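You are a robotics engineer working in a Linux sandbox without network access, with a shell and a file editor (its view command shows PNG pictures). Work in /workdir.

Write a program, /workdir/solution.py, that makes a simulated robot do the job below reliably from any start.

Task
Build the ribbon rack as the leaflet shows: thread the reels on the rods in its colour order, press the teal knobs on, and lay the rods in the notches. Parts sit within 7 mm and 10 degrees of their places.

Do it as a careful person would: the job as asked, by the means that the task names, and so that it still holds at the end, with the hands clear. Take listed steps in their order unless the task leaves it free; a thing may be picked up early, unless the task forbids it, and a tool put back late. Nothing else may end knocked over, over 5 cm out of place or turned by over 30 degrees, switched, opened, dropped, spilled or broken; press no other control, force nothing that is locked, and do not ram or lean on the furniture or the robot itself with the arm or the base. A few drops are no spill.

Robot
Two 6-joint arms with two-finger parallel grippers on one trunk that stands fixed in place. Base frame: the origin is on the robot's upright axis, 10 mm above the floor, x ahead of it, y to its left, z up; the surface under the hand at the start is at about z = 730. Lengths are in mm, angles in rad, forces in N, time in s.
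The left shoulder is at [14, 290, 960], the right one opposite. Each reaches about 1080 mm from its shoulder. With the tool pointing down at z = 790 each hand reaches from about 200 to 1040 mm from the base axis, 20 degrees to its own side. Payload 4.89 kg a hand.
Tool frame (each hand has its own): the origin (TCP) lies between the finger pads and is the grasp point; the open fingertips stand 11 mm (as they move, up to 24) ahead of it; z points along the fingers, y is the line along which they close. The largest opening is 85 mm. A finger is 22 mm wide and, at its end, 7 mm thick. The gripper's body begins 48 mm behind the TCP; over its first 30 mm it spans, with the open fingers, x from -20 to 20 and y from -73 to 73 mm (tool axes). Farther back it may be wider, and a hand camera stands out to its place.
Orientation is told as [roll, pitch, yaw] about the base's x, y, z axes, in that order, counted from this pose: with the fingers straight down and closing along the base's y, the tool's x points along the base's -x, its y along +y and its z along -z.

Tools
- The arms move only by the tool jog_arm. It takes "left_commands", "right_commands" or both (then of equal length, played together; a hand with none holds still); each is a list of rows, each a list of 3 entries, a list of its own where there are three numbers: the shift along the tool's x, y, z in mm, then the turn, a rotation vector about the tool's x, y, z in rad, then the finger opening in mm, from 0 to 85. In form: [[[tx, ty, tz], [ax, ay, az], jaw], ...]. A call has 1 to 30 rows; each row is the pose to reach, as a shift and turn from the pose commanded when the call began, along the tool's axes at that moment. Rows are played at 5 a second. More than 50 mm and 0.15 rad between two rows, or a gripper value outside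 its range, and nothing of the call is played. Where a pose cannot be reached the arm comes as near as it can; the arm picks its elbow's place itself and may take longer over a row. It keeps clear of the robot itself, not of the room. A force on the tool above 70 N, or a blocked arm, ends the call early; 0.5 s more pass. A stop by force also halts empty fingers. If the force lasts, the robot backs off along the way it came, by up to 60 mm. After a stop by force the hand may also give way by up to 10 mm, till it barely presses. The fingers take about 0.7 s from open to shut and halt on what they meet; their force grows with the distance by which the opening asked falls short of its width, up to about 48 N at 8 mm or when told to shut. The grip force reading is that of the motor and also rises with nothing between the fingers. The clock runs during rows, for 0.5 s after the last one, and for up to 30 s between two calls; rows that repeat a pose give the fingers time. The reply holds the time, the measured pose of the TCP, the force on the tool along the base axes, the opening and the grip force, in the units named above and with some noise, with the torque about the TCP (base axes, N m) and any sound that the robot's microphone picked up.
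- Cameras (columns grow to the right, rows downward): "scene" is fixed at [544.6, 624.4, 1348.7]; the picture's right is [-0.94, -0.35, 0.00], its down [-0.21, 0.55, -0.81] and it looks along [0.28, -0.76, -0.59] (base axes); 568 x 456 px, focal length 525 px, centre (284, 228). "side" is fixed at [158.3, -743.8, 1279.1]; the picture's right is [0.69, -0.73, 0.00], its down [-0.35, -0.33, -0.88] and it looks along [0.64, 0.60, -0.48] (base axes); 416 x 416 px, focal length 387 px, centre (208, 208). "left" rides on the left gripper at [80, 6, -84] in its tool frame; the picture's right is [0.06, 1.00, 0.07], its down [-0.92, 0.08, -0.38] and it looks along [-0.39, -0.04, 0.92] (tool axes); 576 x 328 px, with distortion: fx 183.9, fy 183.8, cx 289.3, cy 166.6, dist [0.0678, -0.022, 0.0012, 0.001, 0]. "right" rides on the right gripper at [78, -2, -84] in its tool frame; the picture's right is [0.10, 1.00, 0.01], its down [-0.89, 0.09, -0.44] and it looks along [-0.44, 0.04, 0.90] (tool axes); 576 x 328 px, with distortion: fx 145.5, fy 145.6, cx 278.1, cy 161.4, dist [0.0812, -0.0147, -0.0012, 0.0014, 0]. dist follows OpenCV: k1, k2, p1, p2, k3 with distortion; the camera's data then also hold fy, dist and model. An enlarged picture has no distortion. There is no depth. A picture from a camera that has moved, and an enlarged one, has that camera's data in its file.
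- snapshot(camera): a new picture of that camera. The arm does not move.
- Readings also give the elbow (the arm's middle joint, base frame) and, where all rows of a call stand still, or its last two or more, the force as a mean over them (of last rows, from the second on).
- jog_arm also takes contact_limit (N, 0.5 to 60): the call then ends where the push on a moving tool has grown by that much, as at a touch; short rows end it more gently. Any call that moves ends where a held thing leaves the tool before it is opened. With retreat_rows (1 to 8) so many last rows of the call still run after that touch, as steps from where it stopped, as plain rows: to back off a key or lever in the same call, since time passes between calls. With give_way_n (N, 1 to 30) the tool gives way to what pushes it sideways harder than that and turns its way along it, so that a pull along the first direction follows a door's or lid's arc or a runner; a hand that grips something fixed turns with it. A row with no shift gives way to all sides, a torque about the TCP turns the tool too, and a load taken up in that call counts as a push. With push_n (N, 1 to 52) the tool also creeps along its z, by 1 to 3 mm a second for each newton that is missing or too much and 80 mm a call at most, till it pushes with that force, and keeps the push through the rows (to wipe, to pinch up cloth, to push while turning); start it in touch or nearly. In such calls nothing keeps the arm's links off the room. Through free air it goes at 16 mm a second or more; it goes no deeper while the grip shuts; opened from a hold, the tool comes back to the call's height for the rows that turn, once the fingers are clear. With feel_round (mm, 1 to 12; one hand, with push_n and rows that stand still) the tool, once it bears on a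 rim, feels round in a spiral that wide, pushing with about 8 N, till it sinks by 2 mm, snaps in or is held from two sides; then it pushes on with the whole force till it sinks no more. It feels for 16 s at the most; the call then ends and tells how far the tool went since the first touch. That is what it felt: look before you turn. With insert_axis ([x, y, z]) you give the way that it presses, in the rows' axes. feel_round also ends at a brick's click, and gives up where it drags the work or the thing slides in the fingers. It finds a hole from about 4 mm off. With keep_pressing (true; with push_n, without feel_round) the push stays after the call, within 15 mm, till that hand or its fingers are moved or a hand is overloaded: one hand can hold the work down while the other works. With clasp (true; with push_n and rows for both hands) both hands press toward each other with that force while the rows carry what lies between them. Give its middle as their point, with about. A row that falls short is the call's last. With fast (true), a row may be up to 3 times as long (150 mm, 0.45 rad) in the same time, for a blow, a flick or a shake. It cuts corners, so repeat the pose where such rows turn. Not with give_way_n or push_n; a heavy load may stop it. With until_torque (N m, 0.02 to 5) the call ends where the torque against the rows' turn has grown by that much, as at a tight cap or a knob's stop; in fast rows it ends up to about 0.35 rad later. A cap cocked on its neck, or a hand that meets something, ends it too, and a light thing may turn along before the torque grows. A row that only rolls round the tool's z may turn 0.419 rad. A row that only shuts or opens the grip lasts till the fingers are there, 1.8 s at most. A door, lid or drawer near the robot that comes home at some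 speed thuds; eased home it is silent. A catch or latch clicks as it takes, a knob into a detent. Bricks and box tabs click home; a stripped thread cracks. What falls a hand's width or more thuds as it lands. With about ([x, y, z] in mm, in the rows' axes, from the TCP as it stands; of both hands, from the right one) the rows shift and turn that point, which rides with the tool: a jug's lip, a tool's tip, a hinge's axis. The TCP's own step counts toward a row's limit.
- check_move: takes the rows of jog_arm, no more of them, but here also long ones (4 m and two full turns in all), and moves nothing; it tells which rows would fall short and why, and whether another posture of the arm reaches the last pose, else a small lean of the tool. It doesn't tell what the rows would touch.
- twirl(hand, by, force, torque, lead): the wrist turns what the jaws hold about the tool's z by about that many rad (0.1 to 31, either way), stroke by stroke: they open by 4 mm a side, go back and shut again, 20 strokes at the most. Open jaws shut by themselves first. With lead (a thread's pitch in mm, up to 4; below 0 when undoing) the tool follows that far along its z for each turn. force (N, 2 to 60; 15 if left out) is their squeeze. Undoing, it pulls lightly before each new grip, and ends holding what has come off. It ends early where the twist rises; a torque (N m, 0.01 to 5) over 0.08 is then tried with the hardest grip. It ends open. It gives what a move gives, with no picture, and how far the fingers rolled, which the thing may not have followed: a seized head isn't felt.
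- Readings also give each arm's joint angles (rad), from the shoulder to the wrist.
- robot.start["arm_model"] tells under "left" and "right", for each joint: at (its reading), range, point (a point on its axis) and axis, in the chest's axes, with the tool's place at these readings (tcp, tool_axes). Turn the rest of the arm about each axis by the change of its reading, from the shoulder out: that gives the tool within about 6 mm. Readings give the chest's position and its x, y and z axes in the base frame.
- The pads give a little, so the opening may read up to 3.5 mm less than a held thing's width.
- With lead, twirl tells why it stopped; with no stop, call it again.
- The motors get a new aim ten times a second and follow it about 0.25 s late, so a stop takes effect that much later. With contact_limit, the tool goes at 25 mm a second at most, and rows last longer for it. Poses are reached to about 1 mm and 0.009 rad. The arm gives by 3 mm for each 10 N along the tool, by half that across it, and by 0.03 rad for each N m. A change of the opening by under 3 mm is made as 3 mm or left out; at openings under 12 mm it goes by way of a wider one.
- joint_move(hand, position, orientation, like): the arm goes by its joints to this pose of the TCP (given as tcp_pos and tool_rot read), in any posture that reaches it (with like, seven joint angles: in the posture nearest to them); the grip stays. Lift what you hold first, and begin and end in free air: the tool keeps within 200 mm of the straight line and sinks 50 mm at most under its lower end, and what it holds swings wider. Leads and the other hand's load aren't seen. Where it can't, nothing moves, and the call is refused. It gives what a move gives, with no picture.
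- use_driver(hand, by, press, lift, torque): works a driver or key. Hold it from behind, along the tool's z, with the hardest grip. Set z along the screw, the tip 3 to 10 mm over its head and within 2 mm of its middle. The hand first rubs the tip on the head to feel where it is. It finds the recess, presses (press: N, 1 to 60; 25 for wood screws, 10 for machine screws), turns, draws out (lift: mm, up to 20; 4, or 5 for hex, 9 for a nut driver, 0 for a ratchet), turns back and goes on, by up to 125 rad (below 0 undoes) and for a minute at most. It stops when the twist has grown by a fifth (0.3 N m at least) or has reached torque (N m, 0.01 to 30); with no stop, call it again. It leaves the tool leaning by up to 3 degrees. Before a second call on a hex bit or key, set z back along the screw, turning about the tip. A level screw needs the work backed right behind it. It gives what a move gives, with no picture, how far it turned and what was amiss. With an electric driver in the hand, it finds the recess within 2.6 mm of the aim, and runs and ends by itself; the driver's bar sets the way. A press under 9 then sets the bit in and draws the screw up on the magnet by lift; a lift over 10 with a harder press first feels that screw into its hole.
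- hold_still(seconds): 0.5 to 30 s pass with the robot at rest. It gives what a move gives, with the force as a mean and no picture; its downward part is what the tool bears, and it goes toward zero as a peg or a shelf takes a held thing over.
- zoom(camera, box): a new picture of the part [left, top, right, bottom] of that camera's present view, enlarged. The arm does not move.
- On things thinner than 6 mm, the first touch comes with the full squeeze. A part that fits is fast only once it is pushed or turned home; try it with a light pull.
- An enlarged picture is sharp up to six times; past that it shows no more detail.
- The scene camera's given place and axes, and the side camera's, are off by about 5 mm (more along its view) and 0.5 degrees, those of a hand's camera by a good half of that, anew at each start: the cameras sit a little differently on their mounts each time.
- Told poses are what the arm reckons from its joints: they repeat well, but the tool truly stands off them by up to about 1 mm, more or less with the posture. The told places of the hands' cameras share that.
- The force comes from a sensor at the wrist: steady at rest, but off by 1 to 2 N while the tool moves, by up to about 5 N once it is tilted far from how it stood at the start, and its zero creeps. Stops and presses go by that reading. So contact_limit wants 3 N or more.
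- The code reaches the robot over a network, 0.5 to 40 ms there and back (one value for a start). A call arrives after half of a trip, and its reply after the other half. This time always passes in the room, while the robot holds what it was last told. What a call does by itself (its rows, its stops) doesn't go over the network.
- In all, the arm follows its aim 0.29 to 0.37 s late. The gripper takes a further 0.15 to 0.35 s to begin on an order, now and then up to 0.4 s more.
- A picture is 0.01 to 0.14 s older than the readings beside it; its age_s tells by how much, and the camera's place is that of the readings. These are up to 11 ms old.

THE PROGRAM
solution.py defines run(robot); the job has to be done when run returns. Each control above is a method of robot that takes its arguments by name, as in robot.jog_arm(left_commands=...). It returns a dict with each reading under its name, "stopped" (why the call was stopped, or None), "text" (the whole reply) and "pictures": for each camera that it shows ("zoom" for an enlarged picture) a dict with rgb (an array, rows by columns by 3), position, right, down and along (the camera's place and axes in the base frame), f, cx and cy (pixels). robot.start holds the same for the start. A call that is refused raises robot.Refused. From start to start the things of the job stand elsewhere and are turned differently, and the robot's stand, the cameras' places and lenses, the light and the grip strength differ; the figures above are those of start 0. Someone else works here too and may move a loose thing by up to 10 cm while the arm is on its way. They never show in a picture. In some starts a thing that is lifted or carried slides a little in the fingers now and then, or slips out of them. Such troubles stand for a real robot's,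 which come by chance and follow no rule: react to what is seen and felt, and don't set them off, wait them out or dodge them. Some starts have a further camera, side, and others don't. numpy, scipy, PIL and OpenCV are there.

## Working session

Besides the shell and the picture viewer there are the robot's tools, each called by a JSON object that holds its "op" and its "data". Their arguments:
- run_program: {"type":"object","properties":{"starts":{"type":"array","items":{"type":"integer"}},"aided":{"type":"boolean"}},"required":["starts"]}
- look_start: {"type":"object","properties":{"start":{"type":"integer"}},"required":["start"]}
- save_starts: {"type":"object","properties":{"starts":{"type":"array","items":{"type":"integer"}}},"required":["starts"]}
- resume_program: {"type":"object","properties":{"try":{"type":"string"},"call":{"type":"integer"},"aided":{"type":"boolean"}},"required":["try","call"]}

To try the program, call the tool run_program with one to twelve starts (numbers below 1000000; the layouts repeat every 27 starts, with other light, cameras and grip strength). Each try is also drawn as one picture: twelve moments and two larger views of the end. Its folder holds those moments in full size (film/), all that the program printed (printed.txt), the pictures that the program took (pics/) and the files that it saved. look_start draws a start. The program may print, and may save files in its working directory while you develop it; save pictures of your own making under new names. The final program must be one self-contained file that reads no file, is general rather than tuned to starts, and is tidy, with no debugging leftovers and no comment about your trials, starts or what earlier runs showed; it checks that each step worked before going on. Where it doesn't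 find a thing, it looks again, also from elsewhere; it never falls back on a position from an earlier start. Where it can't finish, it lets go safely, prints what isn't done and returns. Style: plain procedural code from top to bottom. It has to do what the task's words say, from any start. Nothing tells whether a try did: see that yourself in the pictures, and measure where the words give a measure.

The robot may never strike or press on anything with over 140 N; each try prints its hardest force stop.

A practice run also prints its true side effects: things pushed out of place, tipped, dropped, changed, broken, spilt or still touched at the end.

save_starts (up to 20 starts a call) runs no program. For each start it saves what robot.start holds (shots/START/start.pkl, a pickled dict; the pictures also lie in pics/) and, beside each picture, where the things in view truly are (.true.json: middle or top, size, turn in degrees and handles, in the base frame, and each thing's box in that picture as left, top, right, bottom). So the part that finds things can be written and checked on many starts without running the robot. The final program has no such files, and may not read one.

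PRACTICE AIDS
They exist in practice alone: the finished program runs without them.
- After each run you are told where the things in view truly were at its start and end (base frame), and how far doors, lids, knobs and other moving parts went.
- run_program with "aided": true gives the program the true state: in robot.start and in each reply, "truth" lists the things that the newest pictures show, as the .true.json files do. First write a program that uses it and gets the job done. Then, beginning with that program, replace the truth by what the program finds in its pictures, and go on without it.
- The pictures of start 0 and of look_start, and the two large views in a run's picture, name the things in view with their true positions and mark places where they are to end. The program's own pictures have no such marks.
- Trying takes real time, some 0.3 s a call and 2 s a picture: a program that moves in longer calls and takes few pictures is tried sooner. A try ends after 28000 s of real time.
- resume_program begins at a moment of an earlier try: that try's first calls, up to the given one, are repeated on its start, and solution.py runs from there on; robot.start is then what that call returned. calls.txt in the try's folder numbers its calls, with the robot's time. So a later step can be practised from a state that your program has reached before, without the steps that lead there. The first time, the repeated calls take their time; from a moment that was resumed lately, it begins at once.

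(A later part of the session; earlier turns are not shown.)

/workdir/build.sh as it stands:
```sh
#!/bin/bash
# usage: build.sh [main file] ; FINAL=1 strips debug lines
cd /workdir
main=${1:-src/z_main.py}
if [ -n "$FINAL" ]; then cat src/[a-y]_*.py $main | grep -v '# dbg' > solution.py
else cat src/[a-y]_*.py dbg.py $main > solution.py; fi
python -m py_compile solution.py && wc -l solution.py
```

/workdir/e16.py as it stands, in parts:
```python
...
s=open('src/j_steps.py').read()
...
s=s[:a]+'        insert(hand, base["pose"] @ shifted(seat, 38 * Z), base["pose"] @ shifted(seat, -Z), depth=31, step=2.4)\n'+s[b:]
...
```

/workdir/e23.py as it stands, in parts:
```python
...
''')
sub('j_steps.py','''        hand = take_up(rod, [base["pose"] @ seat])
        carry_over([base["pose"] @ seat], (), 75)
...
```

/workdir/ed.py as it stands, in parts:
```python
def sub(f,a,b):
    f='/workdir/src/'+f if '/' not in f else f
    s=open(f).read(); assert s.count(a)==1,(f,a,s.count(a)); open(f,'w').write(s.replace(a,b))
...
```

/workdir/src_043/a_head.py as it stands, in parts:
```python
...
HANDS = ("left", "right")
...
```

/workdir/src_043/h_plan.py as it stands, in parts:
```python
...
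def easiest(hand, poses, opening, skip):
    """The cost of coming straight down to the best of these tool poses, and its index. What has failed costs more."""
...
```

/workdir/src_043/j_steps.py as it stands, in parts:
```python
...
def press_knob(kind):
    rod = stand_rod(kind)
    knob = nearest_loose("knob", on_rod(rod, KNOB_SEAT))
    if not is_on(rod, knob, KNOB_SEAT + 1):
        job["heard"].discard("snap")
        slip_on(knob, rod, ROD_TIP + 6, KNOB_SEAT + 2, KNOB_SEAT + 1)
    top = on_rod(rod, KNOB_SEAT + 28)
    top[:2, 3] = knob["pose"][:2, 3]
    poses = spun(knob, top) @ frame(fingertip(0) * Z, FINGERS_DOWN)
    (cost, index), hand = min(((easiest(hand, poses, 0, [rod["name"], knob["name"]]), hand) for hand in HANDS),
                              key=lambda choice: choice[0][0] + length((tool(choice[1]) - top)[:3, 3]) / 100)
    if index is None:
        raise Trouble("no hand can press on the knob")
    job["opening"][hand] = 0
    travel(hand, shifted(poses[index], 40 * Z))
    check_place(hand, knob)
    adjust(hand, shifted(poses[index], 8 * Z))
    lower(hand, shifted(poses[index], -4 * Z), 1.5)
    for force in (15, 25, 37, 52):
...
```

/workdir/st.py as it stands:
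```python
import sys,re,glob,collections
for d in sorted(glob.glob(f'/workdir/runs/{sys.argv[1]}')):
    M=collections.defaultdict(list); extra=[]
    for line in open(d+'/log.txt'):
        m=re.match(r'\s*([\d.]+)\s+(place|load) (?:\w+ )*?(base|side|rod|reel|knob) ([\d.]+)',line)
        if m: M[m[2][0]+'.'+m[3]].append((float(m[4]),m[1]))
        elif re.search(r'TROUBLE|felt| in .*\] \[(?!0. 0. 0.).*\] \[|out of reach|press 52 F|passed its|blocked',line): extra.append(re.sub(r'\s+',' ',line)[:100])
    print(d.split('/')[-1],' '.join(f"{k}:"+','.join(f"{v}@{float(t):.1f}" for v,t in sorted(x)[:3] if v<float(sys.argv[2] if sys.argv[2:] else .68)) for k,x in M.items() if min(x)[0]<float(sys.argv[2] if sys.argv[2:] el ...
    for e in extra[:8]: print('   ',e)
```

{"op": "run_program", "data": {"starts": [102,103,104,105,106,107,108,109,110,111,112,113], "aided": true}}

```text
start 102: the program ran to its end; ended at 760 s after 490 calls; force stops 0; side effects: none; picture: runs/045_start102/film.png
truly, at the start (base frame, mm): ribbon rack base middle [586.0, 25.0, 749.0], turned -31.0 degrees; rack side middle [730.0, 299.0, 797.0], turned 78.0 degrees; reel rod middle [477.0, 248.0, 818.0], turned 82.0 degrees; pink twine reel middle [567.0, -196.0, 756.0], turned 23.0 degrees; yellow twine reel middle [604.0, -278.0, 756.0], turned 133.0 degrees; green twine reel middle [482.0, 447.0, 755.0], turned 166.0 degrees; blue twine reel middle [680.0, -267.0, 756.0], turned -25.0 degrees; purple twine reel middle [704.0, 178.0, 754.0], turned 25.0 degrees; red twine reel middle [571.0, 303.0, 756.0], turned -104.0 degrees; rack side middle [727.0, -229.0, 797.0], turned 92.0 degrees; reel rod middle [729.0, -123.0, 818.0], turned -106.0 degrees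; blue ribbon reel middle [648.0, -167.0, 756.0], turned 168.0 degrees; red ribbon reel middle [617.0, 217.0, 756.0], turned -100.0 degrees; yellow ribbon reel middle [469.0, -257.0, 756.0], turned 26.0 degrees; purple ribbon reel middle [697.0, 405.0, 756.0], turned -66.0 degrees; pink ribbon reel middle [684.0, -326.0, 756.0], turned 79.0 degrees
truly, at the end (base frame, mm): ribbon rack base middle [586.0, 25.0, 749.0], turned -30.0 degrees; rack side middle [533.0, 56.0, 793.0], turned 60.0 degrees; reel rod middle [561.0, 1.0, 795.0], turned 59.0 degrees; pink twine reel middle [530.0, 19.0, 794.0], turned 59.0 degrees; yellow twine reel middle [545.0, 10.0, 794.0], turned 59.0 degrees; green twine reel middle [559.0, 2.0, 794.0], turned -121.0 degrees; blue twine reel middle [574.0, -7.0, 794.0], turned -121.0 degrees; purple twine reel middle [588.0, -16.0, 794.0], turned 59.0 degrees; red twine reel middle [603.0, -24.0, 794.0], turned -121.0 degrees; rack side middle [638.0, -7.0, 793.0], turned 59.0 degrees; reel rod middle [596.0, 57.0, 827.0], turned -121.0 degrees; blue ribbon reel middle [566.0, 75.0, 826.0], turned 59.0 degrees; red ribbon reel middle [580.0, 66.0, 826.0], turned -121.0 degrees; yellow ribbon reel middle [597.0, 56.0, 826.0], turned 59.0 degrees; purple ribbon reel middle [612.0, 47.0, 826.0], turned -121.0 degrees; pink ribbon reel middle [627.0, 39.0, 826.0], turned 59.0 degrees
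Trouble: the pink twine reel is not where it was expected
The ribbon rack is built.

start 103: the program ran to its end; ended at 864 s after 532 calls; force stops 0; side effects: none; picture: runs/045_start103/film.png
truly, at the start (base frame, mm): ribbon rack base middle [778.0, -39.0, 750.0], turned -11.0 degrees; rack side middle [824.0, 266.0, 799.0], turned 112.0 degrees; reel rod middle [742.0, 355.0, 820.0], turned -62.0 degrees; pink twine reel middle [546.0, 269.0, 758.0], turned 104.0 degrees; yellow twine reel middle [779.0, -186.0, 750.0], turned 162.0 degrees; green twine reel middle [699.0, 222.0, 758.0], turned -100.0 degrees; blue twine reel middle [768.0, -292.0, 758.0], turned -167.0 degrees; purple twine reel middle [584.0, 82.0, 750.0], turned -40.0 degrees; red twine reel middle [810.0, -424.0, 758.0], turned 67.0 degrees; rack side middle [883.0, -311.0, 799.0], turned 98.0 degrees; reel rod middle [831.0, -377.0, 820.0], turned -71.0 degrees; blue ribbon reel middle [622.0, 271.0, 758.0], turned 94.0 degrees; red ribbon reel middle [705.0, 281.0, 758.0], turned -21.0 degrees; yellow ribbon reel middle [656.0, -208.0, 754.0], turned 75.0 degrees; purple ribbon reel middle [658.0, -310.0, 758.0], turned -168.0 degrees; pink ribbon reel middle [657.0, -398.0, 758.0], turned -122.0 degrees
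truly, at the end (base frame, mm): ribbon rack base middle [778.0, -39.0, 750.0], turned -11.0 degrees; rack side middle [716.0, -27.0, 795.0], turned 79.0 degrees; reel rod middle [776.0, -3.0, 830.0], turned -101.0 degrees; pink twine reel middle [727.0, -64.0, 796.0], turned -101.0 degrees; yellow twine reel middle [744.0, -67.0, 796.0], turned -101.0 degrees; green twine reel middle [761.0, -71.0, 796.0], turned 79.0 degrees; blue twine reel middle [778.0, -74.0, 796.0], turned 79.0 degrees; purple twine reel middle [795.0, -77.0, 796.0], turned 79.0 degrees; red twine reel middle [812.0, -80.0, 796.0], turned -101.0 degrees; rack side middle [839.0, -51.0, 795.0], turned 79.0 degrees; reel rod middle [762.0, -71.0, 797.0], turned 80.0 degrees; blue ribbon reel middle [741.0, 4.0, 829.0], turned 79.0 degrees; red ribbon reel middle [758.0, 0.0, 829.0], turned -101.0 degrees; yellow ribbon reel middle [777.0, -3.0, 829.0], turned 79.0 degrees; purple ribbon reel middle [795.0, -7.0, 829.0], turned -101.0 degrees; pink ribbon reel middle [812.0, -10.0, 829.0], turned -101.0 degrees
Trouble: the twine rod slipped out of the fingers
Trouble: the blue ribbon reel slipped out of the fingers
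The ribbon rack is built.

start 104: the program ran to its end; ended at 769 s after 485 calls; force stops 0; side effects: none; picture: runs/045_start104/film.png
truly, at the start (base frame, mm): ribbon rack base middle [712.0, 124.0, 745.0], turned -174.0 degrees; rack side middle [789.0, 403.0, 796.0], turned 95.0 degrees; reel rod middle [777.0, 503.0, 818.0], turned 105.0 degrees; pink twine reel middle [619.0, -146.0, 753.0], turned 51.0 degrees; yellow twine reel middle [579.0, 304.0, 753.0], turned 79.0 degrees; green twine reel middle [756.0, -228.0, 753.0], turned 105.0 degrees; blue twine reel middle [532.0, -116.0, 753.0], turned 18.0 degrees; purple twine reel middle [663.0, 245.0, 745.0], turned -18.0 degrees; red twine reel middle [679.0, 486.0, 753.0], turned -134.0 degrees; rack side middle [809.0, -150.0, 796.0], turned -84.0 degrees; reel rod middle [713.0, 45.0, 758.0], turned -141.0 degrees; blue ribbon reel middle [657.0, -262.0, 753.0], turned 24.0 degrees; red ribbon reel middle [624.0, 377.0, 753.0], turned 151.0 degrees; yellow ribbon reel middle [795.0, -11.0, 749.0], turned 136.0 degrees; purple ribbon reel middle [509.0, 397.0, 753.0], turned 98.0 degrees; pink ribbon reel middle [733.0, -107.0, 753.0], turned 158.0 degrees
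truly, at the end (base frame, mm): ribbon rack base middle [713.0, 125.0, 745.0], turned -174.0 degrees; rack side middle [648.0, 118.0, 792.0], turned -84.0 degrees; reel rod middle [725.0, 90.0, 828.0], turned 96.0 degrees; pink twine reel middle [755.0, 165.0, 792.0], turned 96.0 degrees; yellow twine reel middle [737.0, 164.0, 792.0], turned 96.0 degrees; green twine reel middle [719.0, 162.0, 792.0], turned 96.0 degrees; blue twine reel middle [702.0, 160.0, 792.0], turned 96.0 degrees; purple twine reel middle [684.0, 158.0, 792.0], turned 96.0 degrees; red twine reel middle [666.0, 156.0, 792.0], turned -85.0 degrees; rack side middle [778.0, 131.0, 792.0], turned -85.0 degrees; reel rod middle [717.0, 162.0, 793.0], turned -84.0 degrees; blue ribbon reel middle [763.0, 94.0, 827.0], turned 96.0 degrees; red ribbon reel middle [745.0, 92.0, 827.0], turned 96.0 degrees; yellow ribbon reel middle [723.0, 90.0, 827.0], turned -84.0 degrees; purple ribbon reel middle [705.0, 88.0, 827.0], turned 96.0 degrees; pink ribbon reel middle [688.0, 86.0, 827.0], turned -84.0 degrees
Trouble: the purple twine reel is not where it was expected
The ribbon rack is built.

start 105: the program ran to its end; ended at 719 s after 470 calls; force stops 0; side effects: none; picture: runs/045_start105/film.png
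truly, at the start (base frame, mm): ribbon rack base middle [653.0, -89.0, 757.0], turned -81.0 degrees; rack side middle [747.0, 181.0, 806.0], turned 85.0 degrees; reel rod middle [775.0, 132.0, 827.0], turned 142.0 degrees; pink twine reel middle [678.0, 129.0, 764.0], turned 42.0 degrees; yellow twine reel middle [483.0, -490.0, 760.0], turned 76.0 degrees; green twine reel middle [684.0, 245.0, 764.0], turned 98.0 degrees; blue twine reel middle [485.0, -251.0, 764.0], turned 42.0 degrees; purple twine reel middle [589.0, 45.0, 757.0], turned -58.0 degrees; red twine reel middle [628.0, -272.0, 764.0], turned -94.0 degrees; rack side middle [724.0, -407.0, 806.0], turned 77.0 degrees; reel rod middle [580.0, -354.0, 827.0], turned -162.0 degrees; blue ribbon reel middle [749.0, -218.0, 757.0], turned -142.0 degrees; red ribbon reel middle [683.0, 317.0, 761.0], turned 126.0 degrees; yellow ribbon reel middle [776.0, -391.0, 763.0], turned 87.0 degrees; purple ribbon reel middle [457.0, 187.0, 761.0], turned 151.0 degrees; pink ribbon reel middle [596.0, 185.0, 764.0], turned 90.0 degrees
truly, at the end (base frame, mm): ribbon rack base middle [654.0, -90.0, 757.0], turned -80.0 degrees; rack side middle [644.0, -28.0, 801.0], turned 9.0 degrees; reel rod middle [620.0, -89.0, 803.0], turned -171.0 degrees; pink twine reel middle [614.0, -54.0, 802.0], turned -171.0 degrees; yellow twine reel middle [617.0, -71.0, 802.0], turned 9.0 degrees; green twine reel middle [620.0, -88.0, 802.0], turned -171.0 degrees; blue twine reel middle [622.0, -105.0, 802.0], turned -171.0 degrees; purple twine reel middle [625.0, -122.0, 802.0], turned 9.0 degrees; red twine reel middle [628.0, -139.0, 802.0], turned 9.0 degrees; rack side middle [665.0, -151.0, 801.0], turned 9.0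 degrees; reel rod middle [687.0, -75.0, 836.0], turned 10.0 degrees; blue ribbon reel middle [681.0, -39.0, 835.0], turned 10.0 degrees; red ribbon reel middle [684.0, -56.0, 835.0], turned 10.0 degrees; yellow ribbon reel middle [688.0, -77.0, 835.0], turned -170.0 degrees; purple ribbon reel middle [690.0, -94.0, 835.0], turned -170.0 degrees; pink ribbon reel middle [694.0, -111.0, 835.0], turned -170.0 degrees
The ribbon rack is built.

start 106: the program ran to its end; ended at 828 s after 528 calls; force stops 0; side effects: none; picture: runs/045_start106/film.png
truly, at the start (base frame, mm): ribbon rack base middle [775.0, -66.0, 741.0], turned 173.0 degrees; rack side middle [894.0, 246.0, 793.0], turned 92.0 degrees; reel rod middle [922.0, 140.0, 815.0], turned -22.0 degrees; pink twine reel middle [752.0, 161.0, 749.0], turned -156.0 degrees; yellow twine reel middle [593.0, -362.0, 749.0], turned -127.0 degrees; green twine reel middle [674.0, -372.0, 749.0], turned -129.0 degrees; blue twine reel middle [799.0, 283.0, 749.0], turned -134.0 degrees; purple twine reel middle [655.0, 326.0, 749.0], turned 92.0 degrees; red twine reel middle [745.0, -421.0, 749.0], turned -171.0 degrees; rack side middle [877.0, -341.0, 793.0], turned 78.0 degrees; reel rod middle [826.0, -396.0, 815.0], turned -86.0 degrees; blue ribbon reel middle [927.0, -275.0, 749.0], turned -167.0 degrees; red ribbon reel middle [720.0, 348.0, 749.0], turned 30.0 degrees; yellow ribbon reel middle [840.0, 333.0, 749.0], turned -113.0 degrees; purple ribbon reel middle [745.0, -304.0, 749.0], turned -142.0 degrees; pink ribbon reel middle [622.0, -221.0, 749.0], turned -100.0 degrees
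truly, at the end (base frame, mm): ribbon rack base middle [775.0, -66.0, 741.0], turned 173.0 degrees; rack side middle [710.0, -57.0, 788.0], turned -97.0 degrees; reel rod middle [787.0, -32.0, 790.0], turned -98.0 degrees; pink twine reel middle [825.0, -37.0, 789.0], turned -98.0 degrees; yellow twine reel middle [807.0, -34.0, 789.0], turned -98.0 degrees; green twine reel middle [789.0, -32.0, 789.0], turned -98.0 degrees; blue twine reel middle [772.0, -30.0, 789.0], turned -98.0 degrees; purple twine reel middle [754.0, -27.0, 789.0], turned 82.0 degrees; red twine reel middle [736.0, -25.0, 789.0], turned -98.0 degrees; rack side middle [840.0, -74.0, 788.0], turned -98.0 degrees; reel rod middle [780.0, -103.0, 825.0], turned -97.0 degrees; blue ribbon reel middle [818.0, -107.0, 824.0], turned -97.0 degrees; red ribbon reel middle [800.0, -105.0, 824.0], turned -97.0 degrees; yellow ribbon reel middle [779.0, -102.0, 824.0], turned 83.0 degrees; purple ribbon reel middle [761.0, -100.0, 824.0], turned -97.0 degrees; pink ribbon reel middle [743.0, -98.0, 824.0], turned -97.0 degrees
Trouble: the red twine reel slipped out of the fingers
Trouble: the second knob is not where it was expected
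The ribbon rack is built.

start 107: the program ran to its end; ended at 750 s after 461 calls; force stops 0; side effects: none; picture: runs/045_start107/film.png
truly, at the start (base frame, mm): ribbon rack base middle [670.0, -143.0, 741.0], turned -5.0 degrees; rack side middle [757.0, 124.0, 792.0], turned 85.0 degrees; reel rod middle [790.0, 213.0, 813.0], turned 134.0 degrees; pink twine reel middle [758.0, -18.0, 741.0], turned -35.0 degrees; yellow twine reel middle [606.0, -330.0, 749.0], turned -50.0 degrees; green twine reel middle [531.0, 258.0, 749.0], turned -170.0 degrees; blue twine reel middle [551.0, -306.0, 749.0], turned -83.0 degrees; purple twine reel middle [497.0, 34.0, 749.0], turned -151.0 degrees; red twine reel middle [558.0, -499.0, 749.0], turned 145.0 degrees; rack side middle [714.0, -441.0, 792.0], turned 75.0 degrees; reel rod middle [673.0, -446.0, 813.0], turned 85.0 degrees; blue ribbon reel middle [673.0, 215.0, 749.0], turned -107.0 degrees; red ribbon reel middle [636.0, 97.0, 749.0], turned -9.0 degrees; yellow ribbon reel middle [571.0, -381.0, 749.0], turned 154.0 degrees; purple ribbon reel middle [491.0, 180.0, 749.0], turned -2.0 degrees; pink ribbon reel middle [425.0, -333.0, 741.0], turned -2.0 degrees
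truly, at the end (base frame, mm): ribbon rack base middle [671.0, -143.0, 741.0], turned -5.0 degrees; rack side middle [608.0, -138.0, 787.0], turned 86.0 degrees; reel rod middle [660.0, -177.0, 789.0], turned 86.0 degrees; pink twine reel middle [623.0, -174.0, 788.0], turned 86.0 degrees; yellow twine reel middle [640.0, -175.0, 788.0], turned -94.0 degrees; green twine reel middle [658.0, -177.0, 788.0], turned 86.0 degrees; blue twine reel middle [675.0, -178.0, 788.0], turned -94.0 degrees; purple twine reel middle [693.0, -179.0, 788.0], turned -94.0 degrees; red twine reel middle [710.0, -181.0, 788.0], turned 89.0 degrees; rack side middle [735.0, -148.0, 787.0], turned 86.0 degrees; reel rod middle [665.0, -108.0, 823.0], turned 85.0 degrees; blue ribbon reel middle [628.0, -105.0, 822.0], turned 85.0 degrees; red ribbon reel middle [645.0, -106.0, 822.0], turned -95.0 degrees; yellow ribbon reel middle [666.0, -108.0, 822.0], turned -103.0 degrees; purple ribbon reel middle [684.0, -109.0, 822.0], turned -95.0 degrees; pink ribbon reel middle [702.0, -110.0, 822.0], turned -95.0 degrees
The ribbon rack is built.

start 108: the program ran to its end; ended at 746 s after 471 calls; force stops 0; side effects: none; picture: runs/045_start108/film.png
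truly, at the start (base frame, mm): ribbon rack base middle [790.0, -140.0, 739.0], turned 172.0 degrees; rack side middle [948.0, 134.0, 789.0], turned 91.0 degrees; reel rod middle [832.0, 160.0, 810.0], turned -26.0 degrees; pink twine reel middle [938.0, 227.0, 747.0], turned 130.0 degrees; yellow twine reel middle [784.0, 114.0, 747.0], turned 98.0 degrees; green twine reel middle [648.0, -453.0, 747.0], turned -145.0 degrees; blue twine reel middle [700.0, 208.0, 747.0], turned 101.0 degrees; purple twine reel middle [632.0, -398.0, 747.0], turned 147.0 degrees; red twine reel middle [920.0, -365.0, 747.0], turned 54.0 degrees; rack side middle [873.0, -443.0, 789.0], turned 75.0 degrees; reel rod middle [742.0, -554.0, 802.0], turned -53.0 degrees; blue ribbon reel middle [831.0, -333.0, 747.0], turned 95.0 degrees; red ribbon reel middle [825.0, 224.0, 747.0], turned -143.0 degrees; yellow ribbon reel middle [798.0, 44.0, 747.0], turned -44.0 degrees; purple ribbon reel middle [692.0, 111.0, 747.0], turned -115.0 degrees; pink ribbon reel middle [663.0, -298.0, 747.0], turned 108.0 degrees
truly, at the end (base frame, mm): ribbon rack base middle [790.0, -140.0, 739.0], turned 172.0 degrees; rack side middle [727.0, -131.0, 784.0], turned -98.0 degrees; reel rod middle [792.0, -176.0, 819.0], turned -98.0 degrees; pink twine reel middle [839.0, -113.0, 785.0], turned 82.0 degrees; yellow twine reel middle [822.0, -110.0, 785.0], turned 82.0 degrees; green twine reel middle [802.0, -108.0, 785.0], turned -98.0 degrees; blue twine reel middle [785.0, -105.0, 785.0], turned 82.0 degrees; purple twine reel middle [767.0, -102.0, 785.0], turned 82.0 degrees; red twine reel middle [750.0, -100.0, 785.0], turned -98.0 degrees; rack side middle [852.0, -149.0, 784.0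], turned -98.0 degrees; reel rod middle [803.0, -108.0, 786.0], turned -98.0 degrees; blue ribbon reel middle [828.0, -181.0, 818.0], turned 82.0 degrees; red ribbon reel middle [811.0, -178.0, 818.0], turned 82.0 degrees; yellow ribbon reel middle [791.0, -175.0, 818.0], turned -98.0 degrees; purple ribbon reel middle [773.0, -173.0, 818.0], turned 82.0 degrees; pink ribbon reel middle [756.0, -171.0, 818.0], turned 82.0 degrees
The ribbon rack is built.

start 109: the program ran to its end; ended at 823 s after 603 calls; force stops 0; side effects: none; picture: runs/045_start109/film.png
truly, at the start (base frame, mm): ribbon rack base middle [807.0, -3.0, 747.0], turned 177.0 degrees; rack side middle [813.0, 262.0, 796.0], turned 97.0 degrees; reel rod middle [820.0, 117.0, 809.0], turned 38.0 degrees; pink twine reel middle [871.0, 306.0, 747.0], turned -28.0 degrees; yellow twine reel middle [670.0, 296.0, 755.0], turned 135.0 degrees; green twine reel middle [881.0, -367.0, 755.0], turned 14.0 degrees; blue twine reel middle [707.0, -437.0, 752.0], turned 111.0 degrees; purple twine reel middle [538.0, 115.0, 747.0], turned -52.0 degrees; red twine reel middle [759.0, -154.0, 747.0], turned 78.0 degrees; rack side middle [848.0, -272.0, 796.0], turned 103.0 degrees; reel rod middle [734.0, -232.0, 816.0], turned 76.0 degrees; blue ribbon reel middle [669.0, 154.0, 755.0], turned 83.0 degrees; red ribbon reel middle [780.0, -369.0, 755.0], turned 135.0 degrees; yellow ribbon reel middle [597.0, 244.0, 755.0], turned 30.0 degrees; purple ribbon reel middle [638.0, -343.0, 755.0], turned 148.0 degrees; pink ribbon reel middle [629.0, -236.0, 755.0], turned 87.0 degrees
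truly, at the end (base frame, mm): ribbon rack base middle [808.0, -3.0, 747.0], turned 177.0 degrees; rack side middle [747.0, 1.0, 791.0], turned -93.0 degrees; reel rod middle [816.0, -36.0, 826.0], turned 87.0 degrees; pink twine reel middle [851.0, 30.0, 792.0], turned -93.0 degrees; yellow twine reel middle [834.0, 31.0, 792.0], turned 87.0 degrees; green twine reel middle [817.0, 31.0, 792.0], turned 87.0 degrees; blue twine reel middle [801.0, 32.0, 792.0], turned 87.0 degrees; purple twine reel middle [784.0, 33.0, 792.0], turned -93.0 degrees; red twine reel middle [767.0, 34.0, 792.0], turned 87.0 degrees; rack side middle [869.0, -5.0, 791.0], turned -93.0 degrees; reel rod middle [816.0, 31.0, 793.0], turned 87.0 degrees; blue ribbon reel middle [851.0, -38.0, 825.0], turned 87.0 degrees; red ribbon reel middle [835.0, -37.0, 825.0], turned 87.0 degrees; yellow ribbon reel middle [815.0, -36.0, 825.0], turned -93.0 degrees; purple ribbon reel middle [798.0, -35.0, 825.0], turned 87.0 degrees; pink ribbon reel middle [781.0, -35.0, 825.0], turned 87.0 degrees
Trouble: the base is not in sight
Trouble: the pink ribbon reel is not where it was expected
The ribbon rack is built.

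start 110: the program ran to its end; ended at 778 s after 477 calls; force stops 0; side effects: none; picture: runs/045_start110/film.png
truly, at the start (base frame, mm): ribbon rack base middle [839.0, -127.0, 754.0], turned -180.0 degrees; rack side middle [938.0, 106.0, 806.0], turned 87.0 degrees; reel rod middle [879.0, 264.0, 820.0], turned -101.0 degrees; pink twine reel middle [752.0, 96.0, 762.0], turned -5.0 degrees; yellow twine reel middle [866.0, -504.0, 762.0], turned 148.0 degrees; green twine reel middle [712.0, 27.0, 762.0], turned 76.0 degrees; blue twine reel middle [929.0, -14.0, 762.0], turned 67.0 degrees; purple twine reel middle [736.0, -394.0, 762.0], turned 86.0 degrees; red twine reel middle [642.0, -526.0, 762.0], turned 83.0 degrees; rack side middle [901.0, -399.0, 806.0], turned 93.0 degrees; reel rod middle [726.0, -524.0, 828.0], turned 90.0 degrees; blue ribbon reel middle [620.0, -412.0, 762.0], turned -95.0 degrees; red ribbon reel middle [774.0, 257.0, 758.0], turned 57.0 degrees; yellow ribbon reel middle [938.0, -492.0, 762.0], turned 36.0 degrees; purple ribbon reel middle [686.0, 122.0, 762.0], turned -167.0 degrees; pink ribbon reel middle [732.0, -301.0, 762.0], turned -33.0 degrees
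truly, at the end (base frame, mm): ribbon rack base middle [839.0, -127.0, 754.0], turned -180.0 degrees; rack side middle [904.0, -127.0, 801.0], turned -90.0 degrees; reel rod middle [847.0, -162.0, 838.0], turned 90.0 degrees; pink twine reel middle [884.0, -90.0, 802.0], turned 90.0 degrees; yellow twine reel middle [866.0, -90.0, 802.0], turned -90.0 degrees; green twine reel middle [848.0, -90.0, 802.0], turned 90.0 degrees; blue twine reel middle [830.0, -90.0, 802.0], turned 90.0 degrees; purple twine reel middle [812.0, -90.0, 802.0], turned 90.0 degrees; red twine reel middle [794.0, -90.0, 802.0], turned 91.0 degrees; rack side middle [774.0, -127.0, 801.0], turned -90.0 degrees; reel rod middle [846.0, -90.0, 803.0], turned 90.0 degrees; blue ribbon reel middle [885.0, -163.0, 837.0], turned -90.0 degrees; red ribbon reel middle [867.0, -163.0, 837.0], turned -90.0 degrees; yellow ribbon reel middle [845.0, -163.0, 837.0], turned -90.0 degrees; purple ribbon reel middle [827.0, -163.0, 837.0], turned 90.0 degrees; pink ribbon reel middle [809.0, -163.0, 837.0], turned -90.0 degrees
The ribbon rack is built.

start 111: the program ran to its end; ended at 724 s after 464 calls; force stops 0; side effects: none; picture: runs/045_start111/film.png
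truly, at the start (base frame, mm): ribbon rack base middle [720.0, 6.0, 747.0], turned 55.0 degrees; rack side middle [742.0, 310.0, 795.0], turned 106.0 degrees; reel rod middle [864.0, 393.0, 749.0], turned -80.0 degrees; pink twine reel middle [619.0, -195.0, 755.0], turned 151.0 degrees; yellow twine reel middle [586.0, 275.0, 755.0], turned 103.0 degrees; green twine reel middle [542.0, 159.0, 755.0], turned 97.0 degrees; blue twine reel middle [839.0, -318.0, 755.0], turned -35.0 degrees; purple twine reel middle [754.0, -341.0, 755.0], turned 112.0 degrees; red twine reel middle [651.0, 328.0, 755.0], turned -157.0 degrees; rack side middle [790.0, -224.0, 795.0], turned 113.0 degrees; reel rod middle [766.0, -279.0, 816.0], turned -79.0 degrees; blue ribbon reel middle [591.0, -290.0, 755.0], turned 33.0 degrees; red ribbon reel middle [620.0, 410.0, 752.0], turned -70.0 degrees; yellow ribbon reel middle [621.0, -393.0, 755.0], turned 162.0 degrees; purple ribbon reel middle [755.0, 158.0, 747.0], turned 21.0 degrees; pink ribbon reel middle [562.0, -156.0, 747.0], turned -90.0 degrees
truly, at the end (base frame, mm): ribbon rack base middle [720.0, 5.0, 747.0], turned 55.0 degrees; rack side middle [755.0, 55.0, 791.0], turned 145.0 degrees; reel rod middle [689.0, 19.0, 825.0], turned 145.0 degrees; pink twine reel middle [724.0, -48.0, 792.0], turned -35.0 degrees; yellow twine reel middle [733.0, -35.0, 792.0], turned -35.0 degrees; green twine reel middle [743.0, -21.0, 792.0], turned -35.0 degrees; blue twine reel middle [752.0, -7.0, 792.0], turned 145.0 degrees; purple twine reel middle [762.0, 6.0, 792.0], turned -35.0 degrees; red twine reel middle [771.0, 20.0, 792.0], turned -35.0 degrees; rack side middle [686.0, -44.0, 791.0], turned 145.0 degrees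; reel rod middle [744.0, -19.0, 793.0], turned 145.0 degrees; blue ribbon reel middle [669.0, -10.0, 824.0], turned -35.0 degrees; red ribbon reel middle [678.0, 4.0, 824.0], turned -35.0 degrees; yellow ribbon reel middle [689.0, 20.0, 824.0], turned -35.0 degrees; purple ribbon reel middle [699.0, 34.0, 824.0], turned -35.0 degrees; pink ribbon reel middle [709.0, 47.0, 824.0], turned 145.0 degrees
The ribbon rack is built.

start 112: the program ran to its end; ended at 829 s after 498 calls; force stops 0; side effects: none; picture: runs/045_start112/film.png
truly, at the start (base frame, mm): ribbon rack base middle [780.0, -92.0, 742.0], turned 133.0 degrees; rack side middle [940.0, 169.0, 792.0], turned 81.0 degrees; reel rod middle [823.0, 192.0, 814.0], turned 138.0 degrees; pink twine reel middle [694.0, 324.0, 749.0], turned 108.0 degrees; yellow twine reel middle [731.0, 124.0, 749.0], turned -125.0 degrees; green twine reel middle [831.0, -437.0, 749.0], turned 57.0 degrees; blue twine reel middle [687.0, -312.0, 749.0], turned -78.0 degrees; purple twine reel middle [893.0, 296.0, 749.0], turned -40.0 degrees; red twine reel middle [657.0, -485.0, 749.0], turned 25.0 degrees; rack side middle [883.0, -339.0, 792.0], turned 102.0 degrees; reel rod middle [742.0, -252.0, 814.0], turned 42.0 degrees; blue ribbon reel middle [714.0, -473.0, 749.0], turned -150.0 degrees; red ribbon reel middle [676.0, 192.0, 749.0], turned 20.0 degrees; yellow ribbon reel middle [691.0, -378.0, 749.0], turned -118.0 degrees; purple ribbon reel middle [790.0, 301.0, 749.0], turned 153.0 degrees; pink ribbon reel middle [608.0, -288.0, 749.0], turned 78.0 degrees
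truly, at the end (base frame, mm): ribbon rack base middle [780.0, -93.0, 742.0], turned 133.0 degrees; rack side middle [736.0, -47.0, 788.0], turned -137.0 degrees; reel rod middle [811.0, -73.0, 789.0], turned 43.0 degrees; pink twine reel middle [836.0, -100.0, 788.0], turned 43.0 degrees; yellow twine reel middle [824.0, -88.0, 788.0], turned -137.0 degrees; green twine reel middle [812.0, -75.0, 788.0], turned 43.0 degrees; blue twine reel middle [800.0, -62.0, 788.0], turned -137.0 degrees; purple twine reel middle [788.0, -49.0, 788.0], turned -137.0 degrees; red twine reel middle [776.0, -37.0, 788.0], turned 43.0 degrees; rack side middle [824.0, -139.0, 788.0], turned -137.0 degrees; reel rod middle [761.0, -123.0, 823.0], turned 44.0 degrees; blue ribbon reel middle [787.0, -150.0, 822.0], turned -136.0 degrees; red ribbon reel middle [775.0, -137.0, 822.0], turned -136.0 degrees; yellow ribbon reel middle [760.0, -122.0, 822.0], turned -136.0 degrees; purple ribbon reel middle [748.0, -109.0, 822.0], turned 44.0 degrees; pink ribbon reel middle [736.0, -96.0, 822.0], turned 44.0 degrees
Trouble: the yellow twine reel is not where it was expected
The ribbon rack is built.

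start 113: the program ran to its end; ended at 725 s after 471 calls; force stops 0; side effects: none; picture: runs/045_start113/film.png
truly, at the start (base frame, mm): ribbon rack base middle [708.0, -68.0, 755.0], turned -70.0 degrees; rack side middle [834.0, 176.0, 804.0], turned 90.0 degrees; reel rod middle [838.0, 66.0, 826.0], turned -111.0 degrees; pink twine reel middle [706.0, 322.0, 755.0], turned -1.0 degrees; yellow twine reel middle [799.0, -492.0, 763.0], turned -76.0 degrees; green twine reel middle [691.0, -474.0, 763.0], turned -167.0 degrees; blue twine reel middle [583.0, -413.0, 763.0], turned 1.0 degrees; purple twine reel middle [548.0, 199.0, 759.0], turned -95.0 degrees; red twine reel middle [693.0, 271.0, 763.0], turned -21.0 degrees; rack side middle [815.0, -394.0, 804.0], turned 76.0 degrees; reel rod middle [725.0, -220.0, 818.0], turned -113.0 degrees; blue ribbon reel middle [636.0, 168.0, 763.0], turned 96.0 degrees; red ribbon reel middle [762.0, -441.0, 763.0], turned -78.0 degrees; yellow ribbon reel middle [539.0, -266.0, 755.0], turned 71.0 degrees; purple ribbon reel middle [581.0, 128.0, 763.0], turned 76.0 degrees; pink ribbon reel middle [794.0, 259.0, 763.0], turned 154.0 degrees
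truly, at the end (base frame, mm): ribbon rack base middle [709.0, -69.0, 755.0], turned -70.0 degrees; rack side middle [688.0, -10.0, 800.0], turned 21.0 degrees; reel rod middle [674.0, -73.0, 802.0], turned 20.0 degrees; pink twine reel middle [662.0, -39.0, 801.0], turned 20.0 degrees; yellow twine reel middle [668.0, -55.0, 801.0], turned 20.0 degrees; green twine reel middle [674.0, -71.0, 801.0], turned 20.0 degrees; blue twine reel middle [680.0, -87.0, 801.0], turned -160.0 degrees; purple twine reel middle [686.0, -103.0, 801.0], turned 20.0 degrees; red twine reel middle [692.0, -119.0, 801.0], turned 20.0 degrees; rack side middle [731.0, -127.0, 800.0], turned 20.0 degrees; reel rod middle [738.0, -49.0, 835.0], turned -160.0 degrees; blue ribbon reel middle [726.0, -15.0, 834.0], turned 20.0 degrees; red ribbon reel middle [732.0, -31.0, 834.0], turned 21.0 degrees; yellow ribbon reel middle [739.0, -51.0, 834.0], turned 20.0 degrees; purple ribbon reel middle [745.0, -67.0, 834.0], turned 20.0 degrees; pink ribbon reel middle [751.0, -83.0, 834.0], turned 20.0 degrees
The ribbon rack is built.
```

```bash
cd /workdir; cp -r src src_045; python st.py '045*' | cut -c1-220 | head -90
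```

```text
045_start102 l.rod:0.62@114.5 p.reel:0.11@391.2
     391.2 TROUBLE the pink twine reel is not where it was expected 
045_start103 p.rod:0.67@818.9 p.reel:0.66@613.0 p.knob:0.66@753.0,0.66@756.0
     113.6 TROUBLE the twine rod slipped out of the fingers 
     252.9 TROUBLE the blue ribbon reel slipped out of the fingers 
045_start104 p.rod:0.63@730.9,0.64@109.2 l.rod:0.19@123.0 p.reel:0.09@536.4
     536.4 TROUBLE the purple twine reel is not where it was expected 
045_start105 p.rod:0.62@673.1 l.rod:0.62@84.6
     704.1 in [ 0.48 0.19 20.87] [2.4 0. 0. ] [0.6, -1.2, 3.7] 
     710.8 in [0.77 2.3 0.58] [1.2 2.08 0. ] [1.4, -0.7, 2.5] 
045_start106 p.rod:0.61@106.7,0.67@131.2 l.rod:0.62@122.1 p.knob:0.21@704.4
     202.0 in [ 2.22 -0.04 16.05] [1.3 0. 0. ] [-0.5, 0.0, 1.2] 
     205.9 in [ 0.3 1.64 15.55] [0.65 1.13 0. ] [-0.2, -0.2, 1.3] 
     210.9 in [-0.25 0.43 0.86] [-0.65 1.13 0. ] [-0.2, -0.9, 2.3] 
     608.4 TROUBLE the red twine reel slipped out of the fingers 
     704.4 TROUBLE the second knob is not where it was expected 
045_start107 p.rod:0.66@713.5
045_start108 p.rod:0.67@709.9 l.rod:0.6@87.9 l.reel:0.25@249.3,0.3@278.5,0.3@414.1 l.knob:0.45@619.1
     532.2 in [1.93 0.57 0.12] [1.4 0. 0. ] [0.4, -0.5, 0.8] 
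045_start109 l.rod:0.64@180.6,0.65@153.9 p.reel:0.09@392.9
     39.0 TROUBLE the base is not in sight 
     392.9 TROUBLE the pink ribbon reel is not where it was expected 
     809.0 in [ 2.84 -0.57 20.81] [2.4 0. 0. ] [0.8, 0.4, 0.0] 
     815.7 in [0.89 1.25 0.18] [1.2 2.08 0. ] [1.4, 0.5, -0.9] 
045_start110 p.rod:0.63@743.2,0.66@239.6 l.rod:0.6@118.9 p.side:0.64@196.3,0.64@200.2
045_start111 p.rod:0.65@683.8 l.rod:0.64@93.5,0.65@121.4 p.side:0.58@158.4,0.62@134.3,0.63@187.0
045_start112 p.rod:0.67@112.7 l.rod:0.66@121.2 p.side:0.62@171.8,0.64@143.4 p.reel:0.09@483.2
     483.2 TROUBLE the yellow twine reel is not where it was expected 
045_start113 p.rod:0.67@678.5 l.rod:0.64@85.3 p.side:0.62@181.1
     711.1 in [ 2.26 0.03 22.39] [2.4 0. 0. ] [-0.9, -0.1, -0.3] 
     717.9 in [1.45 1.79 1.15] [1.2 2.08 0. ] [-0.7, 0.5, 0.5] 
```

View /workdir/runs/045_start103/film.png

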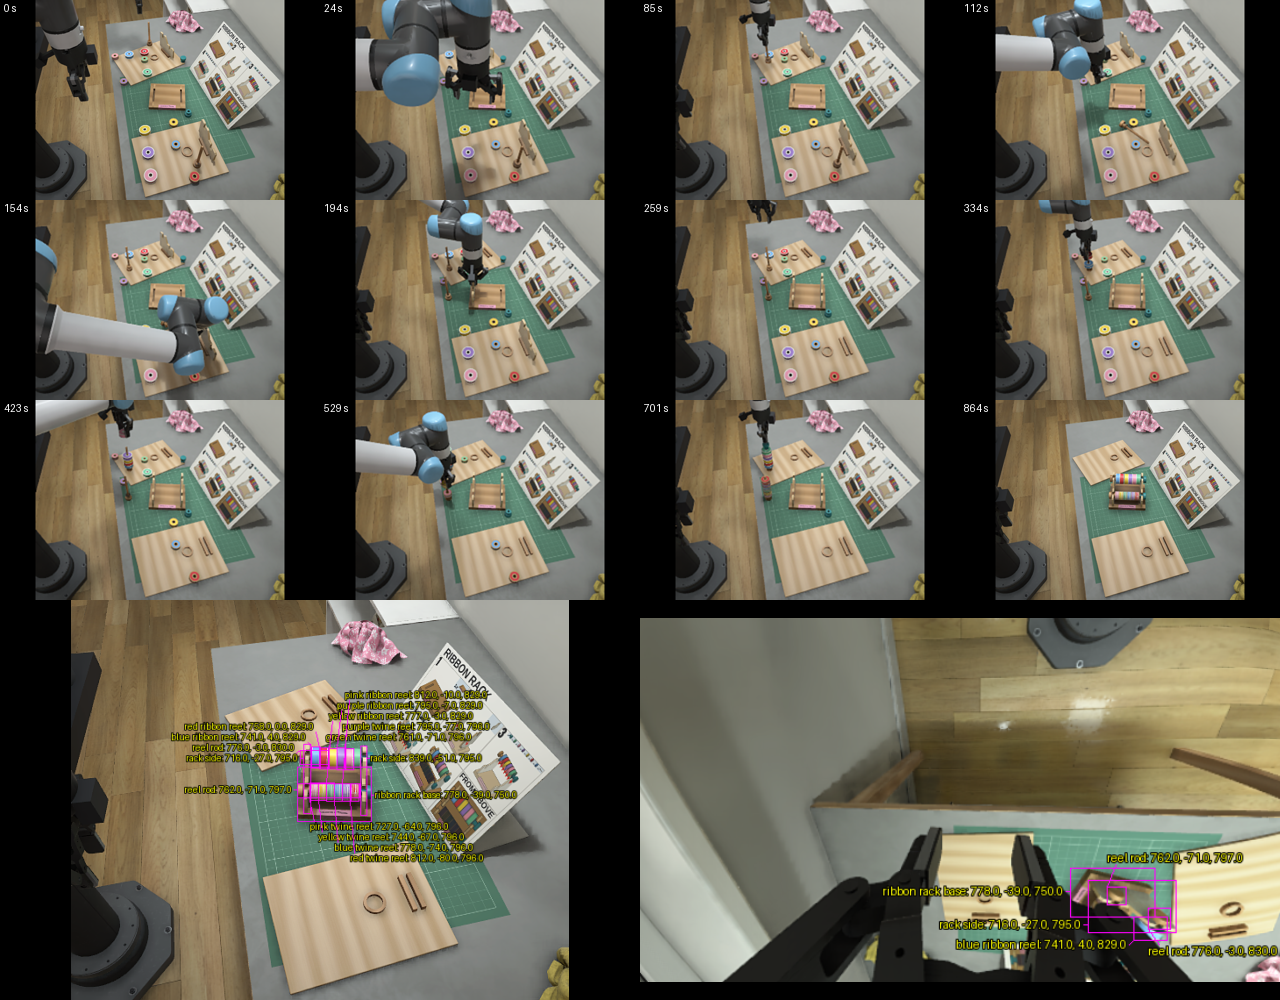

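```bash
cd /workdir && FINAL=1 ./build.sh && grep -nE "dbg|note\(|keep\(|keep_|heard\(|pickle|open\(|truth|import os|start[0-9]|trial" solution.py; grep -n "#" solution.py; grep -n "print(" solution.py; python - <<'E'
import ast,builtins,re,symtable
src=open('solution.py').read(); t=ast.parse(src)
top=set()
for n in t.body:
    if isinstance(n,ast.FunctionDef): top.add(n.name)
    elif isinstance(n,ast.Assign):
        for x in n.targets:
            for m in ast.walk(x):
                if isinstance(m,ast.Name): top.add(m.id)
    elif isinstance(n,(ast.Import,ast.ImportFrom)):
        for a in n.names: top.add(a.asname or a.name)
used={n.id for n in ast.walk(t) if isinstance(n,ast.Name) and isinstance(n.ctx,ast.Load)}
print('unused',top-used)
def walk(s):
    for y in s.get_symbols():
        if y.is_global() and y.is_referenced() and y.get_name() not in top and not hasattr(builtins,y.get_name()): print('undefined',s.get_name(),y.get_name())
    for c in s.get_children(): walk(c)
walk(symtable.symtable(src,'s','exec'))
for f in t.body:
    if isinstance(f,ast.FunctionDef):
        st={n.id for n in ast.walk(f) if isinstance(n,ast.Name) and isinstance(n.ctx,ast.Store)}|{a.arg for a in f.args.args}
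        ld={n.id for n in ast.walk(f) if isinstance(n,ast.Name) and isinstance(n.ctx,ast.Load)}
        if st-ld-{'_'}: print(f.name,'unused locals',st-ld-{'_'})
print('longest line',max(map(len,src.split('\n'))), 'classes', sum(isinstance(n,ast.ClassDef) for n in ast.walk(t)))
E
md5sum solution.py
```

```text
1761 solution.py
28:# The kit's proportions in mm. Its actual size is measured as one factor, job["scale"].
57:# Where a side can be taken by its edges: y, z, width, the heading of the fingers and their leans in degrees.
62:# Where the leaflet draws each rod: the middle of the first reel, the step to the next and half a reel's height.
75:# ---------------------------------------------------------------- frames and shapes
184:# ---------------------------------------------------------------- pictures
275:# ---------------------------------------------------------------- fitting shapes to edges
435:# ---------------------------------------------------------------- searching the table
614:# ---------------------------------------------------------------- the arms and the room they need
715:# ---------------------------------------------------------------- moving and looking
796:# ---------------------------------------------------------------- taking stock
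1002:# ---------------------------------------------------------------- choosing grips, places and ways
1230:# ---------------------------------------------------------------- handling
1454:# ---------------------------------------------------------------- looking over the table
1543:# ---------------------------------------------------------------- the steps of the job
1735:            print(f"Trouble: {trouble}")
1761:    print("Not done: " + "; ".join(step[0] for step in steps) if steps else "The ribbon rack is built.")
unused set()
undefined top z
undefined top y
likely_poses unused locals {'vote'}
press_knob unused locals {'cost'}
longest line 135 classes 0
69d580501fa938d85fa45c67987865da  solution.py
```

```bash
cd /workdir && grep -n "vote" src/d_find.py | head -20; python - <<'E'
from ed import *
sub('j_steps.py','''    (cost, index), hand = min(((easiest(hand, poses, 0, [rod["name"], knob["name"]]), hand) for hand in HANDS),
                              key=''','''    (_, index), hand = min(((easiest(hand, poses, 0, [rod["name"], knob["name"]]), hand) for hand in HANDS),
                           key=''')
E
```

```text
50:    votes = np.zeros((len(turns), rows, columns), np.float32)
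54:        for vote, angle in zip(votes, turns):
58:                vote += maps[layer][i:i + rows, j:j + columns]
59:    best = votes.max(0)
62:    return [(best[i, j] / len(points), frame(grid[i, j], turn(turns[votes[:, i, j].argmax()] * Z)) @ thing["pose"])
163:    voters = [without(view, [other for other in placed_things() if other["kind"] in ("side", "rod") and not fallen]) for view in views]
164:    slopes = [edge_slopes(view, thing["shape"].get("body", thing["shape"]["finish"])) for view in voters]
165:    votes, found = [], []
170:        votes += likely_poses(dict(thing, pose=shifted(rest, floor * Z)), voters, slopes, area, np.radians(turns), count + 30)
171:    guesses = (dict(thing, pose=pose) for _, pose in sorted(votes, key=lambda vote: -vote[0])[:250])
```

```bash
cd /workdir && FINAL=1 ./build.sh && md5sum solution.py && cp solution.py final_046.py
```

```text
1761 solution.py
b47fabe8c934b825f071bce4c8be9f0e  solution.py
```

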